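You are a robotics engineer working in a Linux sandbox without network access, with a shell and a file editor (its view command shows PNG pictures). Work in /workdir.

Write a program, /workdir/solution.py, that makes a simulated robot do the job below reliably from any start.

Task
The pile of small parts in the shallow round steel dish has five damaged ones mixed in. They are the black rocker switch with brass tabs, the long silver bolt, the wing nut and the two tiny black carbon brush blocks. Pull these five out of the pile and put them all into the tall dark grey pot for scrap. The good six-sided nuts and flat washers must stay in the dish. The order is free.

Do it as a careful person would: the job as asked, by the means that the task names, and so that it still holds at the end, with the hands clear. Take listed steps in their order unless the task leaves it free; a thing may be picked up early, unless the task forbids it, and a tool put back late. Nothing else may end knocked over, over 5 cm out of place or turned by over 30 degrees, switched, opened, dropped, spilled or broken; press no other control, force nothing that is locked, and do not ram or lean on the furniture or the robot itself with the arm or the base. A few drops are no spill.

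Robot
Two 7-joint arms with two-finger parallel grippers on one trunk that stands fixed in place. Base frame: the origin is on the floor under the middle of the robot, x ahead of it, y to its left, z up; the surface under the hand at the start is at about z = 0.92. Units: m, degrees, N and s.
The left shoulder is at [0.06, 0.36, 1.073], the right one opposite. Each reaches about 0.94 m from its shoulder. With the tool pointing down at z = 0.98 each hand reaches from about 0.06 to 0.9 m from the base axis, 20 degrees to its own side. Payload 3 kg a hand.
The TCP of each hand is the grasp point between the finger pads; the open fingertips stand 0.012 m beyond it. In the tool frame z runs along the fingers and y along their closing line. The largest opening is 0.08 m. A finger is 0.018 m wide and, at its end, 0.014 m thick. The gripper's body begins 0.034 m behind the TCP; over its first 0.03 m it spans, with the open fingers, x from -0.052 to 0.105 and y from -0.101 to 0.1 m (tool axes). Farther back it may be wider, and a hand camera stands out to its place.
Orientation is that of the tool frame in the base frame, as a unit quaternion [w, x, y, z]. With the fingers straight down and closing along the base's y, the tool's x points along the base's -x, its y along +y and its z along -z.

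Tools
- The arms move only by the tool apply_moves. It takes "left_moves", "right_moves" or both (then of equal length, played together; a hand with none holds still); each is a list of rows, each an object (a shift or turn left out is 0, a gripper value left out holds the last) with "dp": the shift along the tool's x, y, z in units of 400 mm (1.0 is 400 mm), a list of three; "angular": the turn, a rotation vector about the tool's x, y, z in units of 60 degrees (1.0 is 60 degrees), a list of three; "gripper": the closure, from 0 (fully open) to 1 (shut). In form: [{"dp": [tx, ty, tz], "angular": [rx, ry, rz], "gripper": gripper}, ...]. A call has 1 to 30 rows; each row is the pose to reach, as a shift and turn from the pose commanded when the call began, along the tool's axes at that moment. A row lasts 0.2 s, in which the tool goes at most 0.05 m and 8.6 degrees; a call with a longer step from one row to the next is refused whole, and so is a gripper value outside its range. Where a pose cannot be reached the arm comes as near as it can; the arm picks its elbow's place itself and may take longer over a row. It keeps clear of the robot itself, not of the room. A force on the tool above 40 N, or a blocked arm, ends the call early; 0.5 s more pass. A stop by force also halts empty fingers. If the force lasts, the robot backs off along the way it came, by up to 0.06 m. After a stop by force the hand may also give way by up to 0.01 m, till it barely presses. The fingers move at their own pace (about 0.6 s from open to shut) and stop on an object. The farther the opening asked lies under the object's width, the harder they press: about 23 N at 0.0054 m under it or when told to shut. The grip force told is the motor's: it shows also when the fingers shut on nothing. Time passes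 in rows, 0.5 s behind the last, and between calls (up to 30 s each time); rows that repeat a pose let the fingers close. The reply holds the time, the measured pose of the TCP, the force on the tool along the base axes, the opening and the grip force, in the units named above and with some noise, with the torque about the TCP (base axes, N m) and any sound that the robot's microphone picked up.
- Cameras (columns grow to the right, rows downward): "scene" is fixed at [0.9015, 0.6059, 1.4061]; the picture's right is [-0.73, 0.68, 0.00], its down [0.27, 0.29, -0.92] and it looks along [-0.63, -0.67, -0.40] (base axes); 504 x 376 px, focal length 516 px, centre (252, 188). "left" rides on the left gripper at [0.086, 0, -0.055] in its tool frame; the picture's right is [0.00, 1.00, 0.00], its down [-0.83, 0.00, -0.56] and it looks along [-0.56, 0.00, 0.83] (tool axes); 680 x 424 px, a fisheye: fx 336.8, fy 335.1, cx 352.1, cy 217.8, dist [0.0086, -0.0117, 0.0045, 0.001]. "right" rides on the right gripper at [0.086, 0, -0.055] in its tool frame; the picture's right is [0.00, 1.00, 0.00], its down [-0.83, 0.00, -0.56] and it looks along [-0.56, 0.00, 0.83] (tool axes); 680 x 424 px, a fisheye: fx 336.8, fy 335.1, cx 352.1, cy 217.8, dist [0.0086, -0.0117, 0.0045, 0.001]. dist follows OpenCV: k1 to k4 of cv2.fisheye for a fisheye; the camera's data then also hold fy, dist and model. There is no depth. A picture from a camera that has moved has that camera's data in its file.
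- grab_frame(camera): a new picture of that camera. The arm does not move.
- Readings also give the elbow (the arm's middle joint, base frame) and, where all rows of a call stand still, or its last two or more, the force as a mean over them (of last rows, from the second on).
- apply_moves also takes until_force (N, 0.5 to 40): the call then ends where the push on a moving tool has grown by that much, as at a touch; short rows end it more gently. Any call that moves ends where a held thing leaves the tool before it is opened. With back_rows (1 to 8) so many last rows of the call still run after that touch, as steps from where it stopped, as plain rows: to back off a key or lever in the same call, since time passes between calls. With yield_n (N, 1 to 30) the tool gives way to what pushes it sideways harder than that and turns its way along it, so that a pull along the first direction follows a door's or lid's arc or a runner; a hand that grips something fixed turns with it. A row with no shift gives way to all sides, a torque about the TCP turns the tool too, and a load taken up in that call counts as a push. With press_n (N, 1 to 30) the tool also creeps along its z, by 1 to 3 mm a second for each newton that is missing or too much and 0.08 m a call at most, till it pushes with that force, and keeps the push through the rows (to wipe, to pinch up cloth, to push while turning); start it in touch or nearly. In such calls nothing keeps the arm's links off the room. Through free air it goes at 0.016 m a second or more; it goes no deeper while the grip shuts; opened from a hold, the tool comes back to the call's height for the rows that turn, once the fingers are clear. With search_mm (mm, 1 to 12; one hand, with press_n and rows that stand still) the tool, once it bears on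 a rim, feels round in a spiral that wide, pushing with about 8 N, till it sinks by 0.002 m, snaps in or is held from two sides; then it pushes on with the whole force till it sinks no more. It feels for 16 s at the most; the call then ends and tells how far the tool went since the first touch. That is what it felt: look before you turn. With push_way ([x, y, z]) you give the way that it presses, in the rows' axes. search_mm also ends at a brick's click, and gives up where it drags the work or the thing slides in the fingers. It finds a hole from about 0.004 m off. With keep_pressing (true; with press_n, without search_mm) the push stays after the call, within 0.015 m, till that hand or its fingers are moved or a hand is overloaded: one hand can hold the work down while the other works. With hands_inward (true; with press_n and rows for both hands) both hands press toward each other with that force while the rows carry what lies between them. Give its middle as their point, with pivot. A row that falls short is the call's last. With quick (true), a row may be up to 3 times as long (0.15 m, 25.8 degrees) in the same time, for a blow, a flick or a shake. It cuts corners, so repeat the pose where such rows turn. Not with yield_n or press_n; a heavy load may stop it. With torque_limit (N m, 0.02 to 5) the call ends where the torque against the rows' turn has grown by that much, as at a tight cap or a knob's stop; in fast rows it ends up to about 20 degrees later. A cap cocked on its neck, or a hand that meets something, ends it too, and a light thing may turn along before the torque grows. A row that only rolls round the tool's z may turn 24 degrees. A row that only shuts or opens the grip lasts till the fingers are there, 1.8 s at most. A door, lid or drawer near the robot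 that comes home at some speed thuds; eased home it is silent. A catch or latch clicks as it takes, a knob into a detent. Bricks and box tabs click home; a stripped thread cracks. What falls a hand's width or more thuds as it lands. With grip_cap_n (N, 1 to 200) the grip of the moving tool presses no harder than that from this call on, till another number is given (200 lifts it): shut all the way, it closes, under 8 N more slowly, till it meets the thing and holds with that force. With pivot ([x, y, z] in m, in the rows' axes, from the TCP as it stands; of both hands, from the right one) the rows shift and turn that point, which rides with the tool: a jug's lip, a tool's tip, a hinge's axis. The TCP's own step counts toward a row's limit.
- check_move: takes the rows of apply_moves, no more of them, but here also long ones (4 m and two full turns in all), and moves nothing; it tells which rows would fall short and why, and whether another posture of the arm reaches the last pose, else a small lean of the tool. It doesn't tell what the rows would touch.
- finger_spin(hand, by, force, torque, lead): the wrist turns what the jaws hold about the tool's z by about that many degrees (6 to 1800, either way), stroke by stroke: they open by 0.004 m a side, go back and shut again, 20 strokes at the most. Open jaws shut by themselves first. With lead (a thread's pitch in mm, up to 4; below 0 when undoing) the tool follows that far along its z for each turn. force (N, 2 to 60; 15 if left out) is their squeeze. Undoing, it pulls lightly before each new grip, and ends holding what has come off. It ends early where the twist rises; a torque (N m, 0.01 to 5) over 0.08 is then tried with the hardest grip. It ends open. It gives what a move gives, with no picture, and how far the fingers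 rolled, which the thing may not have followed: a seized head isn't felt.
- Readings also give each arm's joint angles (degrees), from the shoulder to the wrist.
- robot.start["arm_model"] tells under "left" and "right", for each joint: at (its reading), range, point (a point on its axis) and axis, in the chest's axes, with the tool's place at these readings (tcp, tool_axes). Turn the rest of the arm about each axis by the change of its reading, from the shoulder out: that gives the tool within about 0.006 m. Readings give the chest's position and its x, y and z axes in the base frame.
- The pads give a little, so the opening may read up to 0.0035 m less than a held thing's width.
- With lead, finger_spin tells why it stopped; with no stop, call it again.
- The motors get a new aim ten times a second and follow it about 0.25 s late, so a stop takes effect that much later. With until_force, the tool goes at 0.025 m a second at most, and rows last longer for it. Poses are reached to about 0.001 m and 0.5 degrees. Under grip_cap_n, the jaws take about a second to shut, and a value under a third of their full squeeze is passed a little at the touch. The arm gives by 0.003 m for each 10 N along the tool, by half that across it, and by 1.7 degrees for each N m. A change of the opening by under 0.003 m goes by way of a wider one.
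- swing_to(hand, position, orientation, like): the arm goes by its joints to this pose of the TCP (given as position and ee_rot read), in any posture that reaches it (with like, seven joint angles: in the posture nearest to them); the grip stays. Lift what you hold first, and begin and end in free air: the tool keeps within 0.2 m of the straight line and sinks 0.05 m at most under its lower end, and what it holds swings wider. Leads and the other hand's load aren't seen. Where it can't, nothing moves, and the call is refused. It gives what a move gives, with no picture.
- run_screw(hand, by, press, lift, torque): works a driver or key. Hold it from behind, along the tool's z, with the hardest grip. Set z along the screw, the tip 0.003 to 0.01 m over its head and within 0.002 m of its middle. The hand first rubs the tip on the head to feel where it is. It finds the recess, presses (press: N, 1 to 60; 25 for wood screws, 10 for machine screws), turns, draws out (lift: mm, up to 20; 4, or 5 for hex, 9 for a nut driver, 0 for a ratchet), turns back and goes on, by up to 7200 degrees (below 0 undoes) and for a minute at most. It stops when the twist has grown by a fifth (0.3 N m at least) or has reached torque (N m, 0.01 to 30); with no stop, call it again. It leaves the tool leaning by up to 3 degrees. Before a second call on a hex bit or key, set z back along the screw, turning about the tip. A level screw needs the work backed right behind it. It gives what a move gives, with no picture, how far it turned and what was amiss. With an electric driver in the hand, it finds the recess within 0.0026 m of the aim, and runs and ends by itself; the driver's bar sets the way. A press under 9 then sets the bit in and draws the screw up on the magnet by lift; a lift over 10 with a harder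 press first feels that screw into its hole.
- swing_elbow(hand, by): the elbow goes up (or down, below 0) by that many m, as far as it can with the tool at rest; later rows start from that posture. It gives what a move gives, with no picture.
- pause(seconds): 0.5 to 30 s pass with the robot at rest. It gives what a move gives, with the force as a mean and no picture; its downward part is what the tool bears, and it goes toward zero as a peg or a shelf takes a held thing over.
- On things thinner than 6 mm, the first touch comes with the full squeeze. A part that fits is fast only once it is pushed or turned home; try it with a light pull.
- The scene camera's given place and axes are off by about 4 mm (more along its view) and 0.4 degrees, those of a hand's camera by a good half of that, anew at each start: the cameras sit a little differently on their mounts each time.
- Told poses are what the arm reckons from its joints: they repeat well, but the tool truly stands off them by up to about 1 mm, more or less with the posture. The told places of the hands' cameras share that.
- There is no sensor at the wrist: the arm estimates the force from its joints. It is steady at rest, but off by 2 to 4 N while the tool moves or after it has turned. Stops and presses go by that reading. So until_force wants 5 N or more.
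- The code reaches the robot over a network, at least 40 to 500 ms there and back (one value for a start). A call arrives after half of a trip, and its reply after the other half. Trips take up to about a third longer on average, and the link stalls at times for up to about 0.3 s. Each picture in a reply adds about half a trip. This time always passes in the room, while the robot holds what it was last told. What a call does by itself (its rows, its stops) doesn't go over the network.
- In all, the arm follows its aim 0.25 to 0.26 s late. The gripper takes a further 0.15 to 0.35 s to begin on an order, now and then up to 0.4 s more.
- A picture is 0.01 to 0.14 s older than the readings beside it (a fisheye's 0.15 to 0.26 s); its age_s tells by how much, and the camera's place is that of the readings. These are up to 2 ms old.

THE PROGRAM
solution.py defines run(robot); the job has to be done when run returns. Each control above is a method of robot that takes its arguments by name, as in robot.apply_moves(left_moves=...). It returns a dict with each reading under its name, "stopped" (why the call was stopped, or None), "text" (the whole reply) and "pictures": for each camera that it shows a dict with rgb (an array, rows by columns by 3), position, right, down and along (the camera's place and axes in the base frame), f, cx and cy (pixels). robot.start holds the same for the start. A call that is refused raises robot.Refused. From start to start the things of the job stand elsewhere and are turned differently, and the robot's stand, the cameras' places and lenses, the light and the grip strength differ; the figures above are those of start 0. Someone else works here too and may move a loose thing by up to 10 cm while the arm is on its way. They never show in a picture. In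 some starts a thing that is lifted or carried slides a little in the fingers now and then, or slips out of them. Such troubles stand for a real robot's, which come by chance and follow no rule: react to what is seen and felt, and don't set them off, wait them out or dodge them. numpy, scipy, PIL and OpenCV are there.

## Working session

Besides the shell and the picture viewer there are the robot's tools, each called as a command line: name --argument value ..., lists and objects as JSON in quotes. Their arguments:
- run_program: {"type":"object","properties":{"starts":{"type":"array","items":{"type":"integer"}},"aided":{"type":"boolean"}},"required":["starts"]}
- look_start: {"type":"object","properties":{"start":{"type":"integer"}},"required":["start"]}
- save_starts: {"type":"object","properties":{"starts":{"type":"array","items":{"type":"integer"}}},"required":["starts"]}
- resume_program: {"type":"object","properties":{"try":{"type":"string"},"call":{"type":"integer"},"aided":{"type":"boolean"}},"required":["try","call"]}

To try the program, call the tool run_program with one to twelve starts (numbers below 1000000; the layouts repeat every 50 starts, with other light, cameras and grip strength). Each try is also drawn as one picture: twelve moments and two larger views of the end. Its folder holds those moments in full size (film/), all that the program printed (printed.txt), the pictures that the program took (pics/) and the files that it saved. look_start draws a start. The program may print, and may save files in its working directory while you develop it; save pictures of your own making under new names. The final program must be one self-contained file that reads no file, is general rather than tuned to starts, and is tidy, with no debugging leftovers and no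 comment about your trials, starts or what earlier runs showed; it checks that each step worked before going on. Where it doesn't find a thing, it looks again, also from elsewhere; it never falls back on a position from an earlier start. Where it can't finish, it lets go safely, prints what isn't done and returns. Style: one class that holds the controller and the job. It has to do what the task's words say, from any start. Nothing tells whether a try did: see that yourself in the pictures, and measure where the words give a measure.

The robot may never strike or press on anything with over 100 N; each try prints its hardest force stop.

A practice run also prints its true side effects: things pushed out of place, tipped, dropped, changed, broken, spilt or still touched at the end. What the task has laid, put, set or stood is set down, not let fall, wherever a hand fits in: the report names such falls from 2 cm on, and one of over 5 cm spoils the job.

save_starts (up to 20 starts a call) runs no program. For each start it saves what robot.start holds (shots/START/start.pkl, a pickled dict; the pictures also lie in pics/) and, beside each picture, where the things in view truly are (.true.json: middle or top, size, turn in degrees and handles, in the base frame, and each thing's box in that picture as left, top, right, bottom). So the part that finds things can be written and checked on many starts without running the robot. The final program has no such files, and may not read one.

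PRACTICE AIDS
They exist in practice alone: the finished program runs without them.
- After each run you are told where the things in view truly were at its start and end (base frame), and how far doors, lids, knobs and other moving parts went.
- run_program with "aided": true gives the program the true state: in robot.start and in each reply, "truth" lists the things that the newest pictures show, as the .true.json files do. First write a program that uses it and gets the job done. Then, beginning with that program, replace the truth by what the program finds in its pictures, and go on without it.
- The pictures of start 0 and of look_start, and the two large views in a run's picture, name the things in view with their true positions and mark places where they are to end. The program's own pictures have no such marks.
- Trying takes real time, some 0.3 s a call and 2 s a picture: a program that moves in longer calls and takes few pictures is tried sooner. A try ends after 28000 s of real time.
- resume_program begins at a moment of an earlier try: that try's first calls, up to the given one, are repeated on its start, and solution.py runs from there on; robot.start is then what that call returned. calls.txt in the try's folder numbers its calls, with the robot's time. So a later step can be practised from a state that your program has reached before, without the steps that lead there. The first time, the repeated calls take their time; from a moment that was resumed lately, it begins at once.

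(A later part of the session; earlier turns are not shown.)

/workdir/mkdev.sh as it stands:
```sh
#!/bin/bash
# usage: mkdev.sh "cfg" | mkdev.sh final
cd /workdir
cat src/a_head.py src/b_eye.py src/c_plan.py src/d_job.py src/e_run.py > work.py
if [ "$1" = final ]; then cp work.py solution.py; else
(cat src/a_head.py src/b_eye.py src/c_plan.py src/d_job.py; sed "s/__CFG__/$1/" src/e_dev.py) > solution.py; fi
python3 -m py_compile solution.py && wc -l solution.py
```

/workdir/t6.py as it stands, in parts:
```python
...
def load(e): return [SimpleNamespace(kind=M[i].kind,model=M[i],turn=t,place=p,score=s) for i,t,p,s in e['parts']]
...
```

```bash
cd /workdir; cat src/d_job.py; cat src/e_run.py
```

```text
class ScrapSorter:
    """Moves the arms, looks through their cameras and does the job."""

    def __init__(self, robot):
        self.robot, self.reading = robot, robot.start
        self.rng = np.random.default_rng(0)
        self.models = [build_model(name, solids, self.rng) for name, solids in shapes().items()]
        self.hand = 'left'
        self.yaws = dict.fromkeys(SIDES, 0.0)
        self.mounts = {}
        self.dish = self.pot = None
        self.slid = np.zeros(2)
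        self.to_do = SCRAP.copy()
        self.pile = []
        self.held = 0.0
        self.tried = []
        self.drops = []

    # ---- Controller ----

    def pose(self):
        """The measured place of the TCP, then yaw, pitch and roll; the yaw counts whole turns too."""
        w, x, y, z = self.reading[self.hand + '_ee_rot']
        angles = Rotation.from_matrix(Rotation.from_quat([x, y, z, w]).as_matrix() @ DOWN).as_euler('ZYX', degrees=True)
        angles[0] += 360 * round((self.yaws[self.hand] - angles[0]) / 360)
        return np.r_[np.array(self.reading[self.hand + '_position']) * 1000, angles]

    def opening(self):
        return self.reading[self.hand + '_opening'] * 1000

    def send(self, rows, **limits):
        """Plays rows and notes the place where a held part is lost. Returns False if the arm was stopped."""
        self.reading = self.robot.apply_moves(**{self.hand + '_moves': rows}, **limits)
        stopped = self.reading['stopped']
        if self.held and stopped:
            self.reading = self.robot.pause(seconds=1)
        if self.held and self.opening() < max(0.8, self.held / 4):
            self.held = 0.0
            self.drops.append(self.pose()[:2])
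        return not stopped

    def move(self, goal, step=40, rest=0, **limits):
        """Goes straight to a pose, by step in each row, and stays for rest rows. Returns whether it got there."""
        start = self.pose()
        count = int(max(np.linalg.norm((goal - start)[:3]) / step, np.abs(goal - start)[3:].sum() / 7.5)) + 1
        path = np.linspace(start, goal, count + 1)[[*range(1, count + 1), *[count] * rest]]
        for leg in np.array_split(path, len(path) // 21 + 1):
            here = self.pose()
            axes = tool_axes(here[3:])
            shifts = (leg[:, :3] - here[:3]) @ axes / 400
            turns = Rotation.from_matrix(axes.T @ tool_axes(leg[:, 3:])).as_rotvec(degrees=True) / 60
            self.yaws[self.hand] = leg[:, 3].mean()
            rows = [{'dp': shift, 'angular': turn} for shift, turn in zip(shifts.tolist(), turns.tolist())]
            if not self.send(rows, **limits) or np.abs(self.pose() - leg[-1]).max() > 6:
                return False
        return True

    def set_fingers(self, opening):
        self.send([{'gripper': float(np.clip(1 - opening / 80, 0, 1))}] * 3)

    def rise(self, height=None, step=40):
        """Goes straight up, by default till the hand is clear of everything on the bench."""
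        here = self.pose()
        height = height or clear_height(here[3:])
        return here[2] > height - 2 or self.move(np.r_[here[:2], height, here[3:]], step)

    def stance(self, point, yaw):
        """The pose at a point that is nearest to this yaw and leans outward no more than the reach needs."""
        easy = easy_yaw(self.hand, point)
        yaw = np.clip(yaw, easy - 140, easy + 140)
        outward = np.radians(yaw - bearing(self.hand, point))
        for lean in range(0, 31, 2):
            angles = [yaw, -lean * np.cos(outward), -lean * np.sin(outward)]
            pose = np.r_[point[:2], max(point[2], clear_height(angles)), angles]
            if spare_reach(self.hand, pose[:3], tool_axes(angles)) > 0:
                break
        return pose

    def travel(self, point, yaw, step=40):
        """Goes over everything to a point and comes to rest; a move that is cut short is taken up once more."""
        self.rise()
        return any(self.move(self.stance(point, yaw), step, rest=2) for _ in range(2))

    def park(self):
        self.travel([300, 420 * SIDES[self.hand], 1280], 0)

    def choose_hand(self, place):
        """Changes to the other arm if this one is stretched and that one reaches the place and the pot better."""
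        need = {hand: max(apart(place, shoulder(hand)) + 70, apart(self.pot, shoulder(hand))) for hand in SIDES}
        best = min(need, key=need.get)
        if need[self.hand] > max(780, need[best] + 20):
            self.park()
            self.hand = best

    # ---- Looking ----

    def mount(self):
        return self.mounts.get(self.hand, np.zeros(6))

    def look(self):
        return self.robot.grab_frame(camera=self.hand)['pictures'][self.hand]

    def look_from(self, point, yaw):
        self.travel(point, yaw)
        return self.look()

    def locate(self, name, last=None):
        """Finds the dish or the pot from one lookout after another and makes sure of it from close by."""
        lookouts = [] if last is None else [([*last, 1150], self.pose()[3] + turn) for turn in (0, 90, -90)]
        lookouts += [([x, y * SIDES[self.hand], 1270], 0) for x, y in ((330, 120), (480, 120), (260, 380), (450, -80))]
        for point, yaw in lookouts:
            guess, fit = find_vessel(name, [self.look_from(point, yaw)], self.mount(), [point[0] + 100, point[1]], 380)
            if fit > 0.22 and apart(guess, shoulder(self.hand)) < 920:
                middle, fit = find_vessel(name, [self.look_from([*guess, 1120], yaw)], self.mount(), guess, 30)
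                if fit > 0.27:
                    return middle
        raise RuntimeError(f'the {name} is nowhere to be seen')

    def sight(self, name, near, reach):
        """The middle of the dish or the pot if a picture from here shows it within reach of a place, else None."""
        middle, fit = find_vessel(name, [self.look()], self.mount(), near, reach + 6)
        return middle if fit > 0.2 and apart(middle, near) < reach else None

    def circle_round(self, centre, inset=0):
        """Pictures of a place from six sides; an inset brings the camera nearer to straight above it.

        The first such round of a hand, with one more picture from higher up, also calibrates its camera.
        """
        self.choose_hand(centre)
        higher = [] if self.hand in self.mounts else [self.look_from([*centre, 1120], 0)]
        yaws = easy_yaw(self.hand, centre) + np.linspace(-130, 130, 6) + self.rng.uniform(-10, 10)
        if abs(yaws[-1] - self.pose()[3]) < abs(yaws[0] - self.pose()[3]):
            yaws = yaws[::-1]
        ahead = np.column_stack([np.cos(np.radians(yaws)), np.sin(np.radians(yaws))])
        pictures = [self.look_from([*(centre + inset * way), TRAVEL], yaw) for way, yaw in zip(ahead, yaws)]
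        if higher:
            self.mounts[self.hand] = calibrate(higher + pictures, centre)
        return pictures

    def recognise(self, pictures, centre, level, radius, earlier=()):
        views = [make_view(picture, self.mount(), [*centre, level + 6], radius + 20, 0.4) for picture in pictures]
        for view in views if level < FLOOR else ():
            hide_behind(view, 'dish', self.dish)
            hide_behind(view, 'pot', self.pot)
        return find_parts(self.models, views, centre, radius, self.dish, self.to_do, earlier, self.rng)

    def survey_dish(self):
        """Brings the place of the dish and the list of the parts in it up to date."""
        before = self.dish
        for _ in range(4):
            pictures = self.circle_round(self.dish)
            middle, fit = find_vessel('dish', pictures, self.mount(), self.dish, 21)
            if fit > 0.2:
                self.dish = middle
                for part in self.pile:
                    part.place = part.place + [*(middle - before), 0]
                self.pile = self.recognise(pictures, middle, FLOOR, 70, self.pile)
                return
            self.dish = self.locate('dish', self.dish)
        raise RuntimeError('the dish cannot be seen clearly')

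    def survey_bench(self, centre):
        """The parts around a place on the bench; one that lies near the edge of the view is looked at again."""
        parts = self.recognise(self.circle_round(centre), centre, BENCH, 70)
        strays = [part for part in parts if part.kind in self.to_do and self.confidence(part) > 0]
        best = max(strays, key=self.confidence, default=None)
        if best is not None and apart(best.place, centre) > 45:
            parts = self.recognise(self.circle_round(best.place[:2]), best.place[:2], BENCH, 70, parts)
        return parts

    def survey_pot(self):
        """Ticks off the parts that are seen for sure in the pot."""
        self.pot = self.locate('pot', self.pot)
        parts = self.recognise(self.circle_round(self.pot, 45), self.pot, BENCH + 4, POT_BORE)
        self.to_do &= SCRAP - Counter(part.kind for part in parts
                                      if part.score > SURE[part.kind] and apart(part.place, self.pot) < POT_BORE)

    def attempts(self, part):
        return sum(apart(row, part.place) < part.model.size for row in self.tried)

    def confidence(self, part):
        """Runs from 0 for the faintest fit to 1 for a sure one, and falls with every vain attempt at that place."""
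        if part.kind in GOOD or apart(part.place, self.pot) < POT_RADIUS:
            return -np.inf
        return (part.score - LEAST[part.kind]) / (SURE[part.kind] - LEAST[part.kind]) - 0.2 * self.attempts(part)

    # ---- Handling ----

    def short_of(self, plan, distance):
        """The pose of the TCP on the way down, at a distance from the planned one."""
        tips, angles, slant = plan.row[:3], plan.row[3:6].copy(), plan.row[7]
        angles[0] += 360 * round((easy_yaw(self.hand, tips) - angles[0]) / 360)
        axes = tool_axes(angles)
        return np.r_[tips - (TIP + distance) * axes[:, 2] + min(distance, SLANTED) * slant * axes[:, 1], angles]

    def reach_down(self, plan):
        """Lowers the fingers to the planned pose unless they meet something. Returns whether they got there."""
        hover = self.short_of(plan, 55)
        overhead = np.r_[hover[:2], clear_height(hover[3:]), hover[3:]]
        self.rise(overhead[2])
        self.set_fingers(plan.row[6])
        if self.move(overhead) and self.move(hover, 10, rest=2, until_force=2 * TOUCH):
            if in_dish(plan.part, self.dish) and self.sight('dish', self.dish, 5) is None:
                return False
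            if self.move(self.short_of(plan, SLANTED), 5, until_force=TOUCH):
                self.move(self.short_of(plan, 0), 2.5, until_force=TOUCH)
        return np.linalg.norm((self.short_of(plan, 0) - self.pose())[:3]) < 3

    def back_out(self, plan):
        """Leaves the place of an attempt; if the hand was stopped high up, the pot may have come into the way."""
        self.tried.append(plan.row)
        height = self.pose()[2] - self.short_of(plan, 0)[2]
        if height < 15:
            self.move(self.pose() + self.short_of(plan, SLANTED) - self.short_of(plan, max(height, 0)), 8)
        else:
            self.pot = self.locate('pot', self.pot)

    def drag(self, plan):
        """Draws a part into the open under the fingertips."""
        if self.reach_down(plan):
            self.move(self.pose(), rest=3, press_n=PRESS)
            self.move(self.pose() + np.pad(plan.way, (0, 3)), 2.5, rest=1, press_n=PRESS)
        self.back_out(plan)

    def slide(self, plan):
        """Takes the pot by its wall and slides it away from a part that lies against it."""
        if self.reach_down(plan):
            self.set_fingers(0)
            start = self.pose()
            if 2 < self.opening() < 10:
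                self.move(start + np.pad(plan.way, (0, 3)), 4, rest=1, until_force=2 * TOUCH)
            self.slid += (self.pose() - start)[:2]
            self.set_fingers(plan.row[6])
        self.pot = self.locate('pot', self.pot)

    def pick(self, grip):
        """Takes a part up. Returns its corners in the tool frame, or None if the hand comes up empty."""
        if self.reach_down(grip):
            goal = self.short_of(grip, 0)
            self.set_fingers(0)
            if max(1, grip.width - 4) < self.opening() < grip.span + 1.3:
                self.held = self.opening()
                if self.rise(goal[2] + 25, 5) and self.rise(step=20) and self.held:
                    return (placed(grip.part, grip.part.model.feet) - goal[:3]) @ tool_axes(goal[3:])
                if self.held:
                    self.move(goal, 3, until_force=TOUCH)
                    self.held = 0.0
            self.set_fingers(grip.row[6])
        return self.back_out(grip)

    def deliver(self, load):
        """Carries the held part to the pot and lets it go deep inside. Returns whether it got there."""
        opening = self.held + 7
        height = POT_RIM + 16 + max(TIP, load[:, 2].max(), -(load @ tool_axes(self.pose()[3:])[2]).min())
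        for attempt in range(5):
            self.rise(height, 20)
            over = self.stance([*self.pot, height], self.pose()[3])
            offset = plan_release(load, opening, tool_axes(over[3:]))
            over[:2] += offset[:2]
            arrived = self.held and self.move(over, 25, rest=2)
            if not self.held:
                return False
            middle = self.sight('pot', self.pot, 15)
            if middle is None:
                self.pot = self.locate('pot', self.pot)
                continue
            over[:2] += middle - self.pot
            self.pot = middle
            inside = np.r_[over[:2], POT_RIM + offset[2] + 5 * attempt, over[3:]]
            if arrived and self.move(over, 10) and self.move(inside, 5, until_force=TOUCH) and self.held:
                self.held = 0.0
                self.set_fingers(opening)
                self.move(over, 10)
                self.set_fingers(0)
                if self.opening() > 0.8:
                    self.held = self.opening()
                elif self.sight('pot', self.pot, 15) is None:
                    self.drops.append(over[:2])
                    return False
                else:
                    return True
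        return False

    def put_back(self):
        """Sets a part that is still held down in the dish."""
        if self.held:
            self.rise(POT_RIM + 75, 20)
            self.travel([*self.dish, POT_RIM + 75], self.pose()[3], 25)
            here = self.pose()
            self.move(np.r_[here[:2], FLOOR + TIP + 3, here[3:]], 5, until_force=TOUCH)
            self.held = 0.0
            self.set_fingers(self.opening() + 8)
            self.rise()

    # ---- The job ----

    def choose_plan(self, targets, parts):
        """The safest grip on a target, or else a drag that frees one. Heavy parts go early, lest they hit the switch."""
        def bench(part):
            return SimpleNamespace(others=[other for other in parts if other is not part], dish=self.dish, pot=self.pot,
                                   slid=self.slid, hand=self.hand, tried=self.tried)

        def rank(grip):
            return min(grip.cost, CRAMPED) + 0.1 * self.attempts(grip.part) - 0.7 * (grip.part.kind in HEAVY)

        for plan in sorted((plan_grip(part, bench(part), self.rng) for part in targets), key=rank):
            if plan.cost > CRAMPED:
                remedies = [plan_drag, plan_slide] if apart(plan.part.place, self.pot) < 120 else [plan_drag]
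                plan = min(plan, *(remedy(plan.part, bench(plan.part), self.rng) for remedy in remedies),
                           key=lambda plan: plan.cost)
            if plan.cost < HOPELESS:
                return plan
            self.tried.append(np.r_[plan.part.place, 0])
        return None

    def fetch(self, grip):
        """Takes a part to the pot."""
        load = self.pick(grip)
        if load is not None and self.deliver(load):
            self.to_do -= Counter([grip.part.kind])
        self.put_back()

    def seek(self):
        """Looks for the next parts to fetch: in the dish, then ever farther around the places where one was lost.

        A faint fit is trusted more, the more places have been searched. Returns the targets and all parts near them.
        """
        self.survey_dish()
        sure = [part for part in self.pile if part.kind in SCRAP and part.score > SURE[part.kind]]
        if not self.to_do or any(self.confidence(part) > 0.5 for part in sure):
            return sure, self.pile
        spots = [(drop, 0.5) for drop in self.drops[::-1]]
        spots += [([self.dish, *self.drops][-1] + way[:2], 0.8) for way in turned([(115, 0)], 6)]
        scenes, searched = [self.pile], [self.dish]
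        for spot, enough in spots:
            if min(apart(spot, place) for place in searched) < 25:
                continue
            searched.append(spot)
            scenes.append(self.survey_bench(spot))
            if any(self.confidence(part) > enough for scene in scenes for part in scene):
                break
            if len(searched) == 2 and apart(spot, self.pot) < 100:
                self.survey_pot()
                if not self.to_do:
                    return [], self.pile
        found = [(part, scene) for scene in scenes for part in scene if part.kind in self.to_do]
        part, scene = max(found, key=lambda pair: self.confidence(pair[0]), default=(None, []))
        return [part] if part and self.confidence(part) > -1 else [], scene

    def work(self):
        self.hand = 'right'
        self.park()
        self.hand = 'left'
        self.pot = self.locate('pot')
        self.dish = self.locate('dish')
        empty_looks = 0
        for _ in range(25):
            targets, parts = self.seek()
            plan = self.choose_plan(targets, parts)
            if plan:
                if not in_dish(plan.part, self.dish):
                    self.drops.append(plan.part.place[:2])
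                getattr(self, plan.action)(plan)
            elif not self.to_do or empty_looks == 2:
                return
            else:
                empty_looks += 1

    def run(self):
        try:
            self.work()
        except (RuntimeError, self.robot.Refused) as trouble:
            print('Giving up:', trouble)
        self.put_back()
        self.park()
        if self.to_do:
            print('Not done; not seen to reach the pot:', ', '.join(self.to_do.elements()))
        else:
            print('Done: the five damaged parts are in the pot.')


def run(robot):
    ScrapSorter(robot).run()
```

```bash
cd /workdir; cat src/e_dev.py; cat t10.py; cat t11.py; cat t8.py
```

```text
import pickle, time
np.set_printoptions(suppress=True, precision=1, linewidth=200)
CFG = dict(__CFG__)
_plan = plan_grip
NOTES = []
def note(*a):
    NOTES.append(' '.join(str(x) for x in a))
    open('notes.txt', 'w').write('\n'.join(NOTES) + '\n')
QUIET = []
def show(g, dish):
    note('   plan %-8s %.2f at %s ang %s op %.1f sl %.2f %s | %s' % (g.part.kind, g.cost, (g.row[:3] - [*dish, 934]).round(1), ((g.row[3:6] + 180) % 360 - 180).round(), g.row[6], g.row[7],
         'w %.1f/%.1f' % (g.width, g.span) if g.action == 'fetch' else 'WAY %s %s' % (g.way[:2].round(), g.costs), ' '.join('%s %.2f' % (k, v[0]) for k, v in g.terms.items() if v[0] > .045)))
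    return g
def plan_grip(part, bench, *a):
    g = _plan(part, bench, *a)
    return g if QUIET else show(g, bench.dish)
_drag = plan_drag
def plan_drag(part, bench, *a):
    QUIET.append(1); g = _drag(part, bench, *a); QUIET.pop()
    return show(g, bench.dish)
_slide = plan_slide
def plan_slide(part, bench, *a):
    QUIET.append(1); g = _slide(part, bench, *a); QUIET.pop()
    return show(g, bench.dish)
_fv = find_vessel
def find_vessel(name, pictures, mount, near, reach):
    m, f = _fv(name, pictures, mount, near, reach)
    tr = [np.array(t['centre'][:2]) * 1000 for p in pictures for t in p.get('truth', []) if name in t['name']]
    note('   see', name, len(pictures), m.round(1), '%.2f' % f, 'err %s' % (m - tr[-1]).round(1) if tr else '')
    return m, f
TRUE = {'spare switch': 'switch', 'used carbon brush': 'brush', 'worn carbon brush': 'brush', 'bolt': 'bolt', 'wing nut': 'wing nut', 'nut': 'nut', 'washer': 'washer'}
class Spy:
    def __init__(s, robot, dev): s.r = robot; s.d = dev; s.start = robot.start; s.Refused = robot.Refused
    def grab_frame(s, **k): return s.r.grab_frame(**k)
    def pause(s, **k): s.d.calls += 1; return s.r.pause(**k)
    def apply_moves(s, **k):
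        r = s.r.apply_moves(**k); s.d.calls += 1
        if r['stopped']:
            note('   STOP call', s.d.calls, 't', r['clock'], r['stopped'][:90], np.array(r[s.d.hand + '_position']) * 1000, 'op', r[s.d.hand + '_opening'])
            s.d.ev.append('slip' if 'left the tool' in r['stopped'] else 'stop')
        return r
class Dev(ScrapSorter):
    def move(self, goal, *a, **k):
        ok = super().move(goal, *a, **k)
        if not ok: note('   short', (self.pose() - goal).round(1), self.reading[self.hand + '_joint angles'])
        return ok
    def __init__(self, robot):
        super().__init__(Spy(robot, self))
        self.log = []; self.ev = []; self.calls = 0
        self.drng = np.random.default_rng(int(abs(robot.start['left_position'][0] * 1e6 + robot.start['pictures']['scene']['position'][0] * 1e5)))
        self.inject = CFG.get('drops', 0)
    def look(self):
        r = self.robot.grab_frame(camera=self.hand); p = r['pictures'][self.hand]; p['truth'] = r.get('truth', []); self.calls += 1
        return p
    def send(self, rows, **limits):
        ok = super().send(rows, **limits)
        if 'press_n' in limits: note('   press', (self.pose()[:3] + TIP * tool_axes(self.pose()[3:])[:, 2] - [*self.dish, 934]).round(1), 'F', self.reading[self.hand + '_ft_force'], self.reading['clock'])
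        return ok
    def choose_plan(self, *a):
        if self.reading['clock'] > CFG.get('limit', 1100): raise RuntimeError('dev time limit')
        return super().choose_plan(*a)
    def survey_bench(self, *a):
        if self.reading['clock'] > CFG.get('limit', 1100): raise RuntimeError('dev time limit')
        return super().survey_bench(*a)
    def recognise(self, pictures, centre, level, radius, *a):
        parts = [] if getattr(self, 'nofind', 0) else super().recognise(pictures, centre, level, radius, *a)
        T = []
        for p in pictures[::-1]:
            for t in p['truth']:
                if t['name'] in TRUE and not any(t['name'] == o['name'] and (t['name'] not in GOOD or np.linalg.norm(np.subtract(t['centre'], o['centre'])) < .004) for o in T): T.append(t)
        o = []; hit = set()
        for p in parts:
            s = '%s%d' % (p.kind[:3], p.score * 100)
            if p.kind in SCRAP: s += str((p.place - [*self.dish, 934]).round().astype(int).tolist()).replace(' ', '')
            if T:
                c = p.place + (p.turn @ [0, 2.3, 0] if p.kind == 'switch' else 0)
                d = [np.linalg.norm((np.array(t['centre']) * 1000 - c) * [1, 1, .5]) if TRUE[t['name']] == p.kind else 99 for t in T]
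                if min(d) < 5: hit.add(int(np.argmin(d))); s += '/%.1f' % min(d) if min(d) > 2 else ''
                else: s = 'FALSE:' + s; self.ev.append('F' + p.kind[:3])
            o.append(s)
        for i, t in enumerate(T):
            c = np.array(t['centre']) * 1000
            if i not in hit and apart(c, centre) < radius: o.append('MISS:' + t['name'][:4] + str((c - [*self.dish, 934]).round().astype(int).tolist())); self.ev.append('M' + t['name'][:3])
        note('survey', self.hand[0], 'pot', (self.pot - self.dish).round(), len(self.log), 'call', self.calls, 't', self.reading['clock'], 'at', (centre - self.dish).round(), ' '.join(o))
        if CFG.get('keep', 1):
            self.log.append(dict(pics=pictures, mount=self.mount(), centre=centre, level=level, radius=radius, dish=self.dish, pot=self.pot, hand=self.hand, truth=T, to_do=dict(self.to_do),
                                 parts=[(self.models.index(p.model) if 0 else [m is p.model for m in self.models].index(True), p.turn, p.place, p.score) for p in parts]))
            pickle.dump(self.log, open('log.pkl', 'wb'))
        return parts
    def set_fingers(self, opening):
        super().set_fingers(opening)
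        if opening == 0 and self.pose()[2] < 975: note('   shut %.1f' % self.opening(), 'at', (self.pose()[:3] + TIP * tool_axes(self.pose()[3:])[:, 2] - [*self.dish, 934]).round(1), 'F', self.reading[self.hand + '_ft_force'])
    def pick(self, grip):
        load = super().pick(grip)
        note('  pick', grip.part.kind, '%.2f' % grip.cost, 'OK %.1f' % self.opening() if load is not None else 'FAILED', 'call', self.calls)
        self.ev.append('%s%s%d' % ('+' if load is not None else '!!', grip.part.kind[:3], grip.cost * 100))
        return load
    def slide(self, plan):
        b = self.pot; super().slide(plan); note('  slide', (self.pot - b).round(1), self.slid, 'call', self.calls); self.ev.append('slide')
    def work(self):
        if not CFG.get('clutter'): return super().work()
        self.hand = 'right'; self.park(); self.hand = 'left'
        self.pot = self.locate('pot'); self.dish = self.locate('dish'); self.survey_dish()
        spots = []
        for part in sorted([p for p in self.pile if p.kind in SCRAP], key=lambda p: ['wing nut', 'switch', 'brush', 'bolt'].index(p.kind)):
            for _ in range(3):
                if part.kind == 'bolt' or _: self.survey_dish()
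                T = [p for p in self.pile if p.kind == part.kind]
                plan = T and self.choose_plan(T[:1], self.pile)
                if not plan: break
                if plan.action == 'drag': self.drag(plan); continue
                load = self.pick(plan)
                if load is None: continue
                self.pile.remove(plan.part) if 0 else None
                self.pile = [p for p in self.pile if p is not plan.part]
                a = self.drng.uniform(0, 2 * np.pi); w = np.array([np.cos(a), np.sin(a)])
                if len(spots) % 2: spot = self.dish + self.drng.uniform(78, 90) * unit(unit(self.pot - self.dish) + .9 * w)
                else: spot = self.pot + self.drng.uniform(52, 85) * unit(unit(self.dish - self.pot) + .9 * w)
                h = max(TRAVEL, POT_RIM + 16 + load[:, 2].max())
                self.rise(h); self.travel([*spot, h], self.pose()[3] + self.drng.normal() * 30, 25); self.held = 0; self.set_fingers(self.opening() + 15)
                spots.append(spot); break
        spots += [self.dish + np.array(o) + self.drng.normal(size=2) * 20 for o in [(211, 143), (200, 60), (230, -130), (240, 280), (170, 380), (230, -20)]]
        self.nofind = True
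        for spot in spots: self.recognise(self.circle_round(spot), spot, BENCH, 70)
    def drag(self, plan):
        super().drag(plan); note('  drag', plan.part.kind, 'call', self.calls); self.ev.append('drag' + plan.part.kind[:3])
    def deliver(self, load):
        if self.inject and self.drng.random() < CFG.get('p', .5):
            self.inject -= 1
            p = self.pose(); u = self.pot - p[:2]; L = np.linalg.norm(u)
            far = self.drng.uniform(*CFG.get('far', (0, 60)))
            if self.drng.random() < CFG.get('pot', 0): far = L - self.drng.uniform(*CFG.get('before', (35, 80)))
            q = p.copy(); q[:2] += u / L * min(far, L) + self.drng.normal(size=2) * CFG.get('side', 8); q[3] += self.drng.normal() * 15
            q[2] = max(TRAVEL, POT_RIM + 16 + load[:, 2].max())
            self.rise(q[2]); self.move(self.stance(q[:3], q[3]), 25); self.set_fingers(self.opening() + 15); self.set_fingers(0)
            note('  injected drop at', (q[:2] - self.dish).round()); self.ev.append('DROP')
            return False
        ok = super().deliver(load)
        note('  deliver', ok, 'call', self.calls)
        if not ok: self.ev.append('lost')
        return ok
def run(robot):
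    t = time.process_time()
    d = Dev(robot)
    d.run()
    print(' '.join(d.ev), '| clock', d.reading['clock'], 'cpu %.0f' % (time.process_time() - t))
# caches candidates on logged bench surveys
import pickle,sys,glob,time,os
from work import *
from multiprocessing import Pool
np.set_printoptions(suppress=True,precision=0,linewidth=200); cv2.setNumThreads(1)
rng=np.random.default_rng(0)
M=[build_model(k,s,rng) for k,s in shapes().items()]
TRUE = {'spare switch': 'switch', 'used carbon brush': 'brush', 'worn carbon brush': 'brush', 'bolt': 'bolt', 'wing nut': 'wing nut', 'nut': 'nut', 'washer': 'washer'}
def mkviews(e):
    views=[make_view(p,e['mount'],[*e['centre'],e['level']+6],e['radius']+20,.4) for p in e['pics']]
    for v in views:
        hide_behind(v,'dish',e['dish']); hide_behind(v,'pot',e['pot'])
    return views
def one(f):
    e=pickle.load(open(f,'rb'))
    P=find_parts(M,mkviews(e),e['centre'],e['radius'],e['dish'],SCRAP,[],np.random.default_rng(1))
    e['parts']=[([m is p.model for m in M].index(True),p.turn,p.place,p.score) for p in P]
    pickle.dump(e,open(f,'wb'))
if __name__=='__main__':
    os.makedirs('bench',exist_ok=True); files=[]
    for f in sorted(sum([glob.glob('runs/'+a+'/log.pkl') for a in sys.argv[1:]],[])):
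        seen=[]; L=pickle.load(open(f,'rb'))
        for k,e in enumerate(L):
            key=np.r_[e['centre'],e['level']*10]
            if e['level']==920 and not any(np.abs(key-o).max()<15 for o in seen):
                seen.append(key)
                if '020_' in f:
                    for o in L[k+1:]+[x for x in L[:k] if x['level']==920]:
                        e['truth']+=[t for t in o['truth'] if t['name'] not in GOOD and t['name'] not in [q['name'] for q in e['truth']]]
                files.append('bench/%s_%02d.pkl'%(f.split('/')[1].replace('start',''),k)); pickle.dump(e,open(files[-1],'wb'))
    print(len(files),flush=True)
    with Pool(2) as p: p.map(one,files,1)
from t10 import *
np.set_printoptions(suppress=True,precision=2,linewidth=200)
def feats(part,views):
    m=part.model; paints={}; sight=0; ring=0; ringn=0; ed=0; bright=0
    for view in views:
        side=seen_from(view,part.turn[None],part.place[None])[0]
        idx=flat_index(view,*pixels(view,placed(part,m.outline[side,:,0]))); sh=view.seen.ravel()[idx].mean(); sight+=sh
        if m.patches is not None:
            idx=flat_index(view,*pixels(view,placed(part,m.patches[side]))); c=m.coats[side]; ok=view.seen.ravel()[idx]
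            val=view.maps[1][1][idx*5+c]
            for k in np.unique(c[ok]): paints.setdefault(k,[]).extend(val[ok&(c==k)])
        body=np.zeros(view.seen.shape,np.uint8)
        for solid in m.solids:
            cv2.fillConvexPoly(body,cv2.convexHull(np.stack(pixels(view,placed(part,solid))[::-1],-1).round().astype(np.int32)),1)
        d=cv2.distanceTransform(1-body,cv2.DIST_L2,3)*view.cell
        band=(d>2.5)&(d<12)&view.seen
        ring+=(np.abs(view.edge)[band]**3).sum(); ringn+=band.sum()
    downs=m.rests.inv().apply([0,0,-1])@part.turn.T
    tilt=np.degrees(np.arccos(-downs[:,2].min().clip(-1,1))); gap=placed(part,m.feet)[:,2].min()-BENCH
    return dict(sight=sight,paint={int(k):float(np.mean(v)) for k,v in paints.items()},ring=1000*ring/max(ringn,1),tilt=tilt,gap=gap)
def doit(f):
    e=pickle.load(open(f,'rb')); P=[SimpleNamespace(kind=M[i].kind,model=M[i],turn=t,place=p,score=s) for i,t,p,s in e['parts']]
    T=[t for t in e['truth'] if t['name'] not in GOOD]; views=None; out=[]; hit=set()
    for p in P:
        if p.kind in GOOD or apart(p.place,e['pot'])<48 or in_dish(p,e['dish']): continue
        views=views or mkviews(e)
        d=[np.linalg.norm((np.array(t['centre'])*1000-p.place)*[1,1,.5]) if TRUE[t['name']]==p.kind else 99 for t in T]+[99]
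        if min(d)<7: hit.add(int(np.argmin(d)))
        out.append(dict(f=f[6:-4],kind=p.kind,score=float(p.score),true=min(d)<7,err=min(d),r=apart(p.place,e['centre']),pot=apart(p.place,e['pot']),dish=apart(p.place,e['dish']),**feats(p,views)))
    for i,t in enumerate(T):
        c=np.array(t['centre'])*1000
        if i not in hit and apart(c,e['centre'])<70 and apart(c,e['pot'])>48 and c[2]<936 and apart(c,e['dish'])>62: out.append(dict(f=f[6:-4],miss=t['name'],r=apart(c,e['centre']),pot=apart(c,e['pot']),dish=apart(c,e['dish'])))
    return out
if __name__=='__main__':
    with Pool(2) as p: R=sum(p.map(doit,sorted(glob.glob('bench/*.pkl'))),[])
    pickle.dump(R,open('feat.pkl','wb'))
    for r in R:
        if 'miss' in r: print('MISS',r['f'],r['miss'],'r%d p%d d%d'%(r['r'],r['pot'],r['dish']))
    for kind in SCRAP:
      for true in (1,0):
        L=sorted([r for r in R if r.get('kind')==kind and r['true']==true],key=lambda r:r['score']*(1 if true else -1))
        print(kind,'TRUE' if true else 'FALSE',len(L))
        for r in L[:14 if kind=='brush' else 8]: print('  %s %.2f n%.1f ring %.0f tilt %.0f gap %.1f %s r%d p%d d%d'%(r['f'],r['score'],r['sight'],r['ring'],r['tilt'],r['gap'],' '.join('%.2f'%r['paint'][k] for k in sorted(r['paint'])),r['r'],r['pot'],r['dish']))
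# re-evaluates logged bench/pot surveys
import pickle,sys,glob,time
from work import *
from multiprocessing import Pool
np.set_printoptions(suppress=True,precision=0,linewidth=200); cv2.setNumThreads(1)
rng=np.random.default_rng(0)
M=[build_model(k,s,rng) for k,s in shapes().items()]
TRUE = {'spare switch': 'switch', 'used carbon brush': 'brush', 'worn carbon brush': 'brush', 'bolt': 'bolt', 'wing nut': 'wing nut', 'nut': 'nut', 'washer': 'washer'}
def one(job):
    f,k,e=job
    views=[make_view(p,e['mount'],[*e['centre'],e['level']+6],e['radius']+20,.4) for p in e['pics']]
    for v in views:
        hide_behind(v,'dish',e['dish']); hide_behind(v,'pot',e['pot'])
    P=find_parts(M,views,e['centre'],e['radius'],e['dish'],SCRAP,[],np.random.default_rng(1))
    o=[];hit=set();T=e['truth']; inpot=e['level']>920
    for p in P:
        if (apart(p.place,e['pot'])<48)!=inpot or in_dish(p,e['dish']): continue
        d=[np.linalg.norm((np.array(t['centre'])*1000-p.place)*[1,1,.5]) if TRUE[t['name']]==p.kind else 99 for t in T]+[99]
        s='%s%d'%(p.kind[:3],p.score*100)
        if min(d)<6: hit.add(int(np.argmin(d))); s+='/%.1f(r%d,p%d)'%(min(d),apart(p.place,e['centre']),apart(p.place,e['pot']))
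        else: s='FALSE:'+s+str(p.place-[*e['dish'],920])
        o.append(s)
    for i,t in enumerate(T):
        c=np.array(t['centre'])*1000
        if i not in hit and apart(c,e['centre'])<e['radius'] and (apart(c,e['pot'])<48)==inpot and apart(c,e['dish'])>62: o.append('MISS:%s(r%d,p%d)'%(t['name'][:4],apart(c,e['centre']),apart(c,e['pot'])))
    return '%s %d %s %s'%(f,k,'POT' if inpot else '',' '.join(o))
def jobs():
    for f in sorted(sum([glob.glob('runs/'+a+'/log.pkl') for a in sys.argv[1:]],[])):
        seen=[]
        for k,e in enumerate(pickle.load(open(f,'rb'))):
            key=np.r_[e['centre'],e['level']*10]
            if e['level']<930 and not any(np.abs(key-o).max()<15 for o in seen):
                seen.append(key); yield f.split('/')[1],k,e
with Pool(2) as p:
    for r in p.imap(one,jobs()): print(r,flush=True)
```

```bash
cd /workdir; export OMP_NUM_THREADS=1 OPENBLAS_NUM_THREADS=1; ./mkdev.sh "drops=0"; time python3 t11.py
```

```text
1347 solution.py
switch TRUE 10
  020_3_04 0.27 n6.0 ring 4 tilt 0 gap -0.1 0.92 0.35 0.64 r82 p191 d157
  019_8_14 0.27 n6.0 ring 3 tilt 8 gap -4.8 0.79 0.60 0.00 r0 p145 d286
  019_8_13 0.33 n6.0 ring 3 tilt 0 gap 0.2 0.98 0.60 0.60 r46 p145 d287
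  020_3_09 0.37 n6.0 ring 2 tilt 0 gap 0.1 0.98 0.64 0.68 r53 p191 d158
  020_46_07 0.43 n6.0 ring 2 tilt 0 gap 1.0 0.97 0.73 0.93 r75 p294 d147
  020_44_05 0.48 n6.0 ring 5 tilt 0 gap -0.0 0.95 0.91 0.82 r41 p102 d120
  020_44_06 0.51 n4.9 ring 6 tilt 0 gap 0.2 0.97 0.89 0.71 r36 p102 d120
  020_18_04 0.52 n6.0 ring 10 tilt 0 gap 0.5 0.98 0.83 0.91 r61 p217 d145
switch FALSE 4
  018_7_41 0.30 n3.1 ring 29 tilt 24 gap 4.0 0.99 0.83 r31 p229 d498
  018_7_35 0.19 n3.4 ring 30 tilt 62 gap -3.9 0.99 0.00 r40 p157 d491
  018_7_43 0.15 n5.6 ring 17 tilt 25 gap -2.2 0.98 0.00 1.00 r66 p254 d549
  018_7_49 0.13 n6.0 ring 22 tilt 9 gap 1.0 0.91 0.00 r31 p198 d503
brush TRUE 21
  020_44_06 0.18 n1.8 ring 6 tilt 0 gap -0.1 0.99 0.92 r61 p51 d178
  017_0_07 0.25 n5.9 ring 4 tilt 16 gap -0.9 0.96 0.84 r35 p221 d97
  020_44_04 0.27 n2.5 ring 6 tilt 3 gap 0.9 0.98 0.69 r61 p51 d178
  020_18_06 0.28 n3.4 ring 1 tilt 0 gap 0.1 1.00 0.86 r20 p304 d81
  020_18_05 0.30 n4.0 ring 2 tilt 0 gap 1.1 1.00 0.87 r4 p65 d273
  020_18_03 0.31 n3.0 ring 2 tilt 0 gap 1.0 1.00 0.81 r54 p64 d274
  020_3_03 0.32 n4.9 ring 5 tilt 35 gap -0.8 1.00 0.95 r55 p114 d102
  019_32_08 0.33 n3.8 ring 10 tilt 0 gap 1.2 0.97 0.98 r3 p62 d93
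  019_32_10 0.34 n4.0 ring 10 tilt 0 gap 0.8 0.94 0.97 r22 p62 d93
  020_3_07 0.34 n5.0 ring 5 tilt 34 gap -0.5 1.00 0.95 r59 p114 d102
  020_18_07 0.34 n4.0 ring 1 tilt 0 gap 1.0 1.00 0.88 r25 p65 d273
  020_46_04 0.35 n4.0 ring 2 tilt 0 gap 0.7 0.99 0.91 r42 p92 d355
  020_3_06 0.35 n5.8 ring 4 tilt 39 gap -0.6 1.00 0.95 r23 p115 d101
  020_46_06 0.35 n5.4 ring 3 tilt 0 gap 0.7 0.98 0.90 r15 p92 d355
brush FALSE 64
  018_7_43 0.47 n6.0 ring 21 tilt 24 gap 0.5 1.00 r40 p233 d522
  018_7_44 0.46 n6.0 ring 20 tilt 34 gap 2.9 1.00 r69 p232 d520
  018_7_35 0.43 n6.0 ring 39 tilt 7 gap 2.0 0.99 r23 p206 d501
  018_7_49 0.41 n6.0 ring 34 tilt 53 gap -2.4 0.98 r7 p162 d487
  018_7_49 0.41 n6.0 ring 36 tilt 43 gap -2.3 0.99 r43 p205 d500
  018_7_41 0.40 n4.9 ring 13 tilt 50 gap -1.3 0.99 r54 p240 d561
  018_7_33 0.38 n6.0 ring 14 tilt 47 gap 2.2 0.94 r25 p139 d408
  018_7_35 0.38 n6.0 ring 26 tilt 17 gap -0.8 1.00 r82 p265 d543
  018_7_41 0.37 n2.7 ring 17 tilt 58 gap 6.0 0.97 r63 p246 d570
  018_7_33 0.36 n6.0 ring 15 tilt 70 gap -3.3 0.98 r4 p139 d431
  018_7_43 0.34 n3.1 ring 38 tilt 37 gap -0.3 0.98 r52 p208 d514
  018_7_44 0.34 n6.0 ring 24 tilt 55 gap 3.8 1.00 r43 p276 d548
  018_7_32 0.24 n2.4 ring 3 tilt 30 gap 5.7 0.99 r43 p50 d388
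  019_2_07 0.22 n1.8 ring 9 tilt 57 gap -2.4 1.00 r68 p50 d369
bolt TRUE 9
  019_21_11 0.23 n2.9 ring 8 tilt 0 gap -0.1 0.74 r68 p66 d177
  019_21_07 0.24 n3.9 ring 4 tilt 3 gap 0.2 0.71 r3 p67 d177
  020_3_06 0.25 n5.9 ring 5 tilt 0 gap 0.4 0.82 r56 p122 d125
  020_18_05 0.25 n5.6 ring 3 tilt 4 gap 0.3 0.76 r81 p141 d211
  020_3_03 0.27 n5.3 ring 5 tilt 0 gap 0.3 0.85 r67 p121 d126
  020_3_04 0.27 n6.0 ring 5 tilt 0 gap 0.6 0.82 r56 p122 d125
  020_18_07 0.27 n5.5 ring 3 tilt 4 gap 0.7 0.80 r77 p140 d212
  020_24_03 0.28 n2.2 ring 19 tilt 20 gap 3.0 0.78 r10 p60 d305
bolt FALSE 10
  018_7_43 0.63 n1.9 ring 41 tilt 43 gap 3.6 0.74 r57 p170 d476
  020_18_09 0.24 n5.2 ring 39 tilt 16 gap 0.6 0.88 r87 p354 d277
  020_46_13 0.21 n6.0 ring 31 tilt 18 gap 6.1 0.89 r61 p555 d276
  020_30_14 0.19 n6.0 ring 33 tilt 16 gap 6.2 0.94 r56 p399 d279
  020_30_11 0.18 n6.0 ring 36 tilt 12 gap 3.4 0.91 r85 p396 d278
  020_18_13 0.17 n6.0 ring 30 tilt 7 gap 0.1 0.78 r70 p354 d278
  020_44_13 0.16 n6.0 ring 28 tilt 23 gap 2.3 0.70 r60 p332 d280
  020_24_13 0.16 n6.0 ring 42 tilt 14 gap -1.9 0.82 r42 p427 d279
wing nut TRUE 21
  020_46_06 0.33 n4.0 ring 3 tilt 9 gap 0.5  r17 p65 d348
  020_24_03 0.33 n2.3 ring 18 tilt 11 gap -1.6  r16 p51 d323
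  020_3_05 0.36 n5.2 ring 10 tilt 10 gap 0.0  r56 p115 d92
  019_7_15 0.37 n6.0 ring 2 tilt 10 gap 0.3  r36 p168 d216
  020_18_11 0.37 n4.7 ring 6 tilt 17 gap -0.8  r49 p64 d329
  019_14_07 0.38 n5.9 ring 6 tilt 10 gap 0.2  r65 p130 d155
  020_3_03 0.38 n5.0 ring 9 tilt 10 gap 0.3  r65 p115 d93
  019_7_17 0.39 n6.0 ring 3 tilt 10 gap 1.3  r7 p174 d210
wing nut FALSE 14
  018_7_33 0.35 n6.0 ring 29 tilt 61 gap 2.4  r57 p181 d483
  018_7_41 0.33 n6.0 ring 32 tilt 24 gap 3.5  r37 p184 d488
  018_7_43 0.25 n6.0 ring 30 tilt 9 gap 4.2  r34 p202 d496
  018_7_35 0.23 n6.0 ring 22 tilt 19 gap -0.5  r40 p224 d517
  018_7_49 0.21 n6.0 ring 17 tilt 16 gap 0.9  r64 p213 d487
  018_7_44 0.21 n6.0 ring 10 tilt 13 gap 1.3  r61 p223 d486
  018_7_32 0.19 n6.0 ring 31 tilt 37 gap -6.5  r85 p158 d488
  020_44_12 0.18 n6.0 ring 27 tilt 0 gap 0.5  r79 p283 d490
real	0m55.612s
user	1m35.894s
sys	0m4.568s
```

```bash
cd /workdir; cp -r src src_v2; python3 - <<'E'
import json,glob,collections
T=collections.defaultdict(list)
for f in glob.glob('shots/*/*.true.json')+glob.glob('shots/*/pics/*.true.json'):
    d=json.load(open(f))
    L=d if isinstance(d,list) else d.get('things',d)
    for t in L:
        T[t['name']].append(t)
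for k,v in T.items():
    import numpy as np
    top=[ (t['centre'][2]+t['size'][2]/2) if 'centre' in t else t['top'][2] for t in v]
    print(k,len(v),round(max(top),3),v[0].get('size'))
E
```

```text
spare switch 150 0.948 [0.054, 0.018, 0.014]
steel quench pot 150 1.016 [0.096, 0.094, 0.095]
bolt 150 0.951 [0.058, 0.02, 0.017]
worn carbon brush 150 0.948 [0.014, 0.006, 0.015]
used carbon brush 150 0.95 [0.014, 0.006, 0.016]
wing nut 150 0.953 [0.038, 0.012, 0.019]Traceback (most recent call last):
  File "<stdin>", line 10, in <module>
KeyError: 'size'
```

```bash
cd /workdir; python3 - <<'E'
import json,glob,collections
T=collections.defaultdict(list)
for f in glob.glob('shots/*/*.true.json')+glob.glob('shots/*/pics/*.true.json'):
    d=json.load(open(f))
    L=d if isinstance(d,list) else d.get('things',d)
    for t in L:
        T[t['name']].append(t)
for k,v in T.items():
    try: top=max((t['centre'][2]+t['size'][2]/2) for t in v)
    except Exception: top=None
    print(k,len(v),top,v[0].get('size') or v[0])
E
```

```text
spare switch 150 0.948 [0.054, 0.018, 0.014]
steel quench pot 150 1.0155 [0.096, 0.094, 0.095]
bolt 150 0.9514999999999999 [0.058, 0.02, 0.017]
worn carbon brush 150 0.9484999999999999 [0.014, 0.006, 0.015]
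used carbon brush 150 0.95 [0.014, 0.006, 0.016]
wing nut 150 0.9534999999999999 [0.038, 0.012, 0.019]
top right small parts cabinet drawer 12 None {'name': 'top right small parts cabinet drawer', 'centre': [0.4, -0.694, 1.089], 'handles': [[0.483, -0.694, 1.104]], 'moves': 'slides', 'axis': [1.0, 0.0, 0.0], 'now': 0.0, 'shut_open': [0.0, 0.125]}
dusting brush 96 0.9365 [0.22, 0.051, 0.017]
nut 375 0.942 [0.019, 0.016, 0.008]
spare switch rocker 132 None {'name': 'spare switch rocker', 'centre': [0.513, -0.13, 0.941], 'moves': 'turns', 'axis': [0.0, 0.0, 1.0], 'pivot': [0.511, -0.13, 0.941], 'now': -10.0, 'shut_open': [-10.0, 10.0], 'box': [265, 326, 272, 335]}
steel flat bar 27 0.928 [0.18, 0.04, 0.008]
washer 363 0.9365 [0.024, 0.024, 0.003]
pin spanner 81 0.9285 [0.166, 0.04, 0.009]
grinder plug 75 0.9645 [0.037, 0.027, 0.063]
steel parts dish 114 0.962 [0.15, 0.146, 0.042]
combination pliers handle 48 None {'name': 'combination pliers handle', 'centre': [0.797, 0.366, 0.929], 'moves': 'turns', 'axis': [0.0, 0.0, -1.0], 'pivot': [0.74, 0.385, 0.929], 'now': 0.0, 'shut_open': [0.0, 32.0]}
flat screwdriver 81 0.9420000000000001 [0.207, 0.027, 0.024]
brush box flap 15 None {'name': 'brush box flap', 'centre': [0.75, -0.075, 0.936], 'moves': 'turns', 'axis': [0.24, -0.97, 0.0], 'pivot': [0.735, -0.079, 0.936], 'now': -0.0, 'shut_open': [0.0, 130.0]}
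combination pliers 21 0.9380000000000001 [0.165, 0.047, 0.018]
insulating tape 9 0.9385 [0.062, 0.062, 0.019]
diagonal pliers 6 0.9380000000000001 [0.154, 0.047, 0.018]
blue lead 9 0.9225 [0.074, 0.015, 0.003]
tape measure 3 0.9540000000000001 [0.068, 0.066, 0.034]
carbon brush box 9 0.9355 [0.05, 0.03, 0.015]
```

View /workdir/start0/pics/000_scene.png

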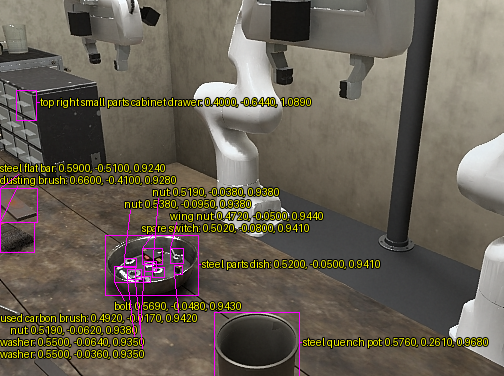

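```bash
cd /workdir; python3 - <<'E'
import json,glob,collections,numpy as np
T=collections.defaultdict(list)
for f in glob.glob('shots/*/*.true.json')+glob.glob('shots/*/pics/*.true.json'):
    d=json.load(open(f))
    L=d if isinstance(d,list) else d.get('things',d)
    for t in L:
        T[t['name']].append(t['centre'])
for k,v in T.items():
    v=np.array(v); print(k,v.min(0),v.max(0))
E
ls runs/020_start3 runs/020_start3/film | head -40
```

```text
spare switch [ 0.452 -0.23   0.941] [ 0.602 -0.03   0.941]
steel quench pot [0.297 0.059 0.968] [0.666 0.426 0.968]
bolt [ 0.519 -0.198  0.943] [0.669 0.002 0.943]
worn carbon brush [ 0.436 -0.226  0.941] [ 0.586 -0.026  0.941]
used carbon brush [ 0.442 -0.167  0.942] [0.592 0.033 0.942]
wing nut [ 0.422 -0.2    0.944] [0.572 0.    0.944]
top right small parts cabinet drawer [ 0.4   -0.694  1.089] [ 0.4   -0.644  1.089]
dusting brush [ 0.61  -0.46   0.928] [ 0.66  -0.36   0.928]
nut [ 0.469 -0.245  0.938] [0.638 0.012 0.938]
spare switch rocker [ 0.462 -0.23   0.941] [ 0.613 -0.03   0.941]
steel flat bar [ 0.54  -0.56   0.924] [ 0.59  -0.51   0.924]
washer [ 0.482 -0.214  0.935] [0.65  0.044 0.935]
pin spanner [0.681 0.043 0.924] [0.731 0.143 0.924]
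grinder plug [0.76  0.209 0.933] [0.81  0.309 0.933]
steel parts dish [ 0.47  -0.2    0.941] [0.62  0.    0.941]
combination pliers handle [0.747 0.316 0.929] [0.797 0.416 0.929]
flat screwdriver [ 0.708 -0.233  0.93 ] [ 0.759 -0.133  0.93 ]
brush box flap [ 0.75  -0.075  0.936] [ 0.75  -0.025  0.936]
combination pliers [0.732 0.343 0.929] [0.782 0.394 0.929]
insulating tape [0.75  0.47  0.929] [0.75  0.47  0.929]
diagonal pliers [0.876 0.254 0.929] [0.876 0.254 0.929]
blue lead [ 0.811 -0.165  0.921] [ 0.811 -0.115  0.921]
tape measure [ 0.865 -0.281  0.937] [ 0.865 -0.281  0.937]
carbon brush box [ 0.75  -0.075  0.928] [ 0.75  -0.025  0.928]
runs/020_start3:
calls.txt
film
film.png
log.pkl
notes.txt
pics
printed.txt
solution.py

runs/020_start3/film:
00_0s.png
01_23s.png
02_48s.png
03_74s.png
04_99s.png
05_119s.png
06_152s.png
07_197s.png
08_252s.png
09_314s.png
10_372s.png
11_458s.png
```

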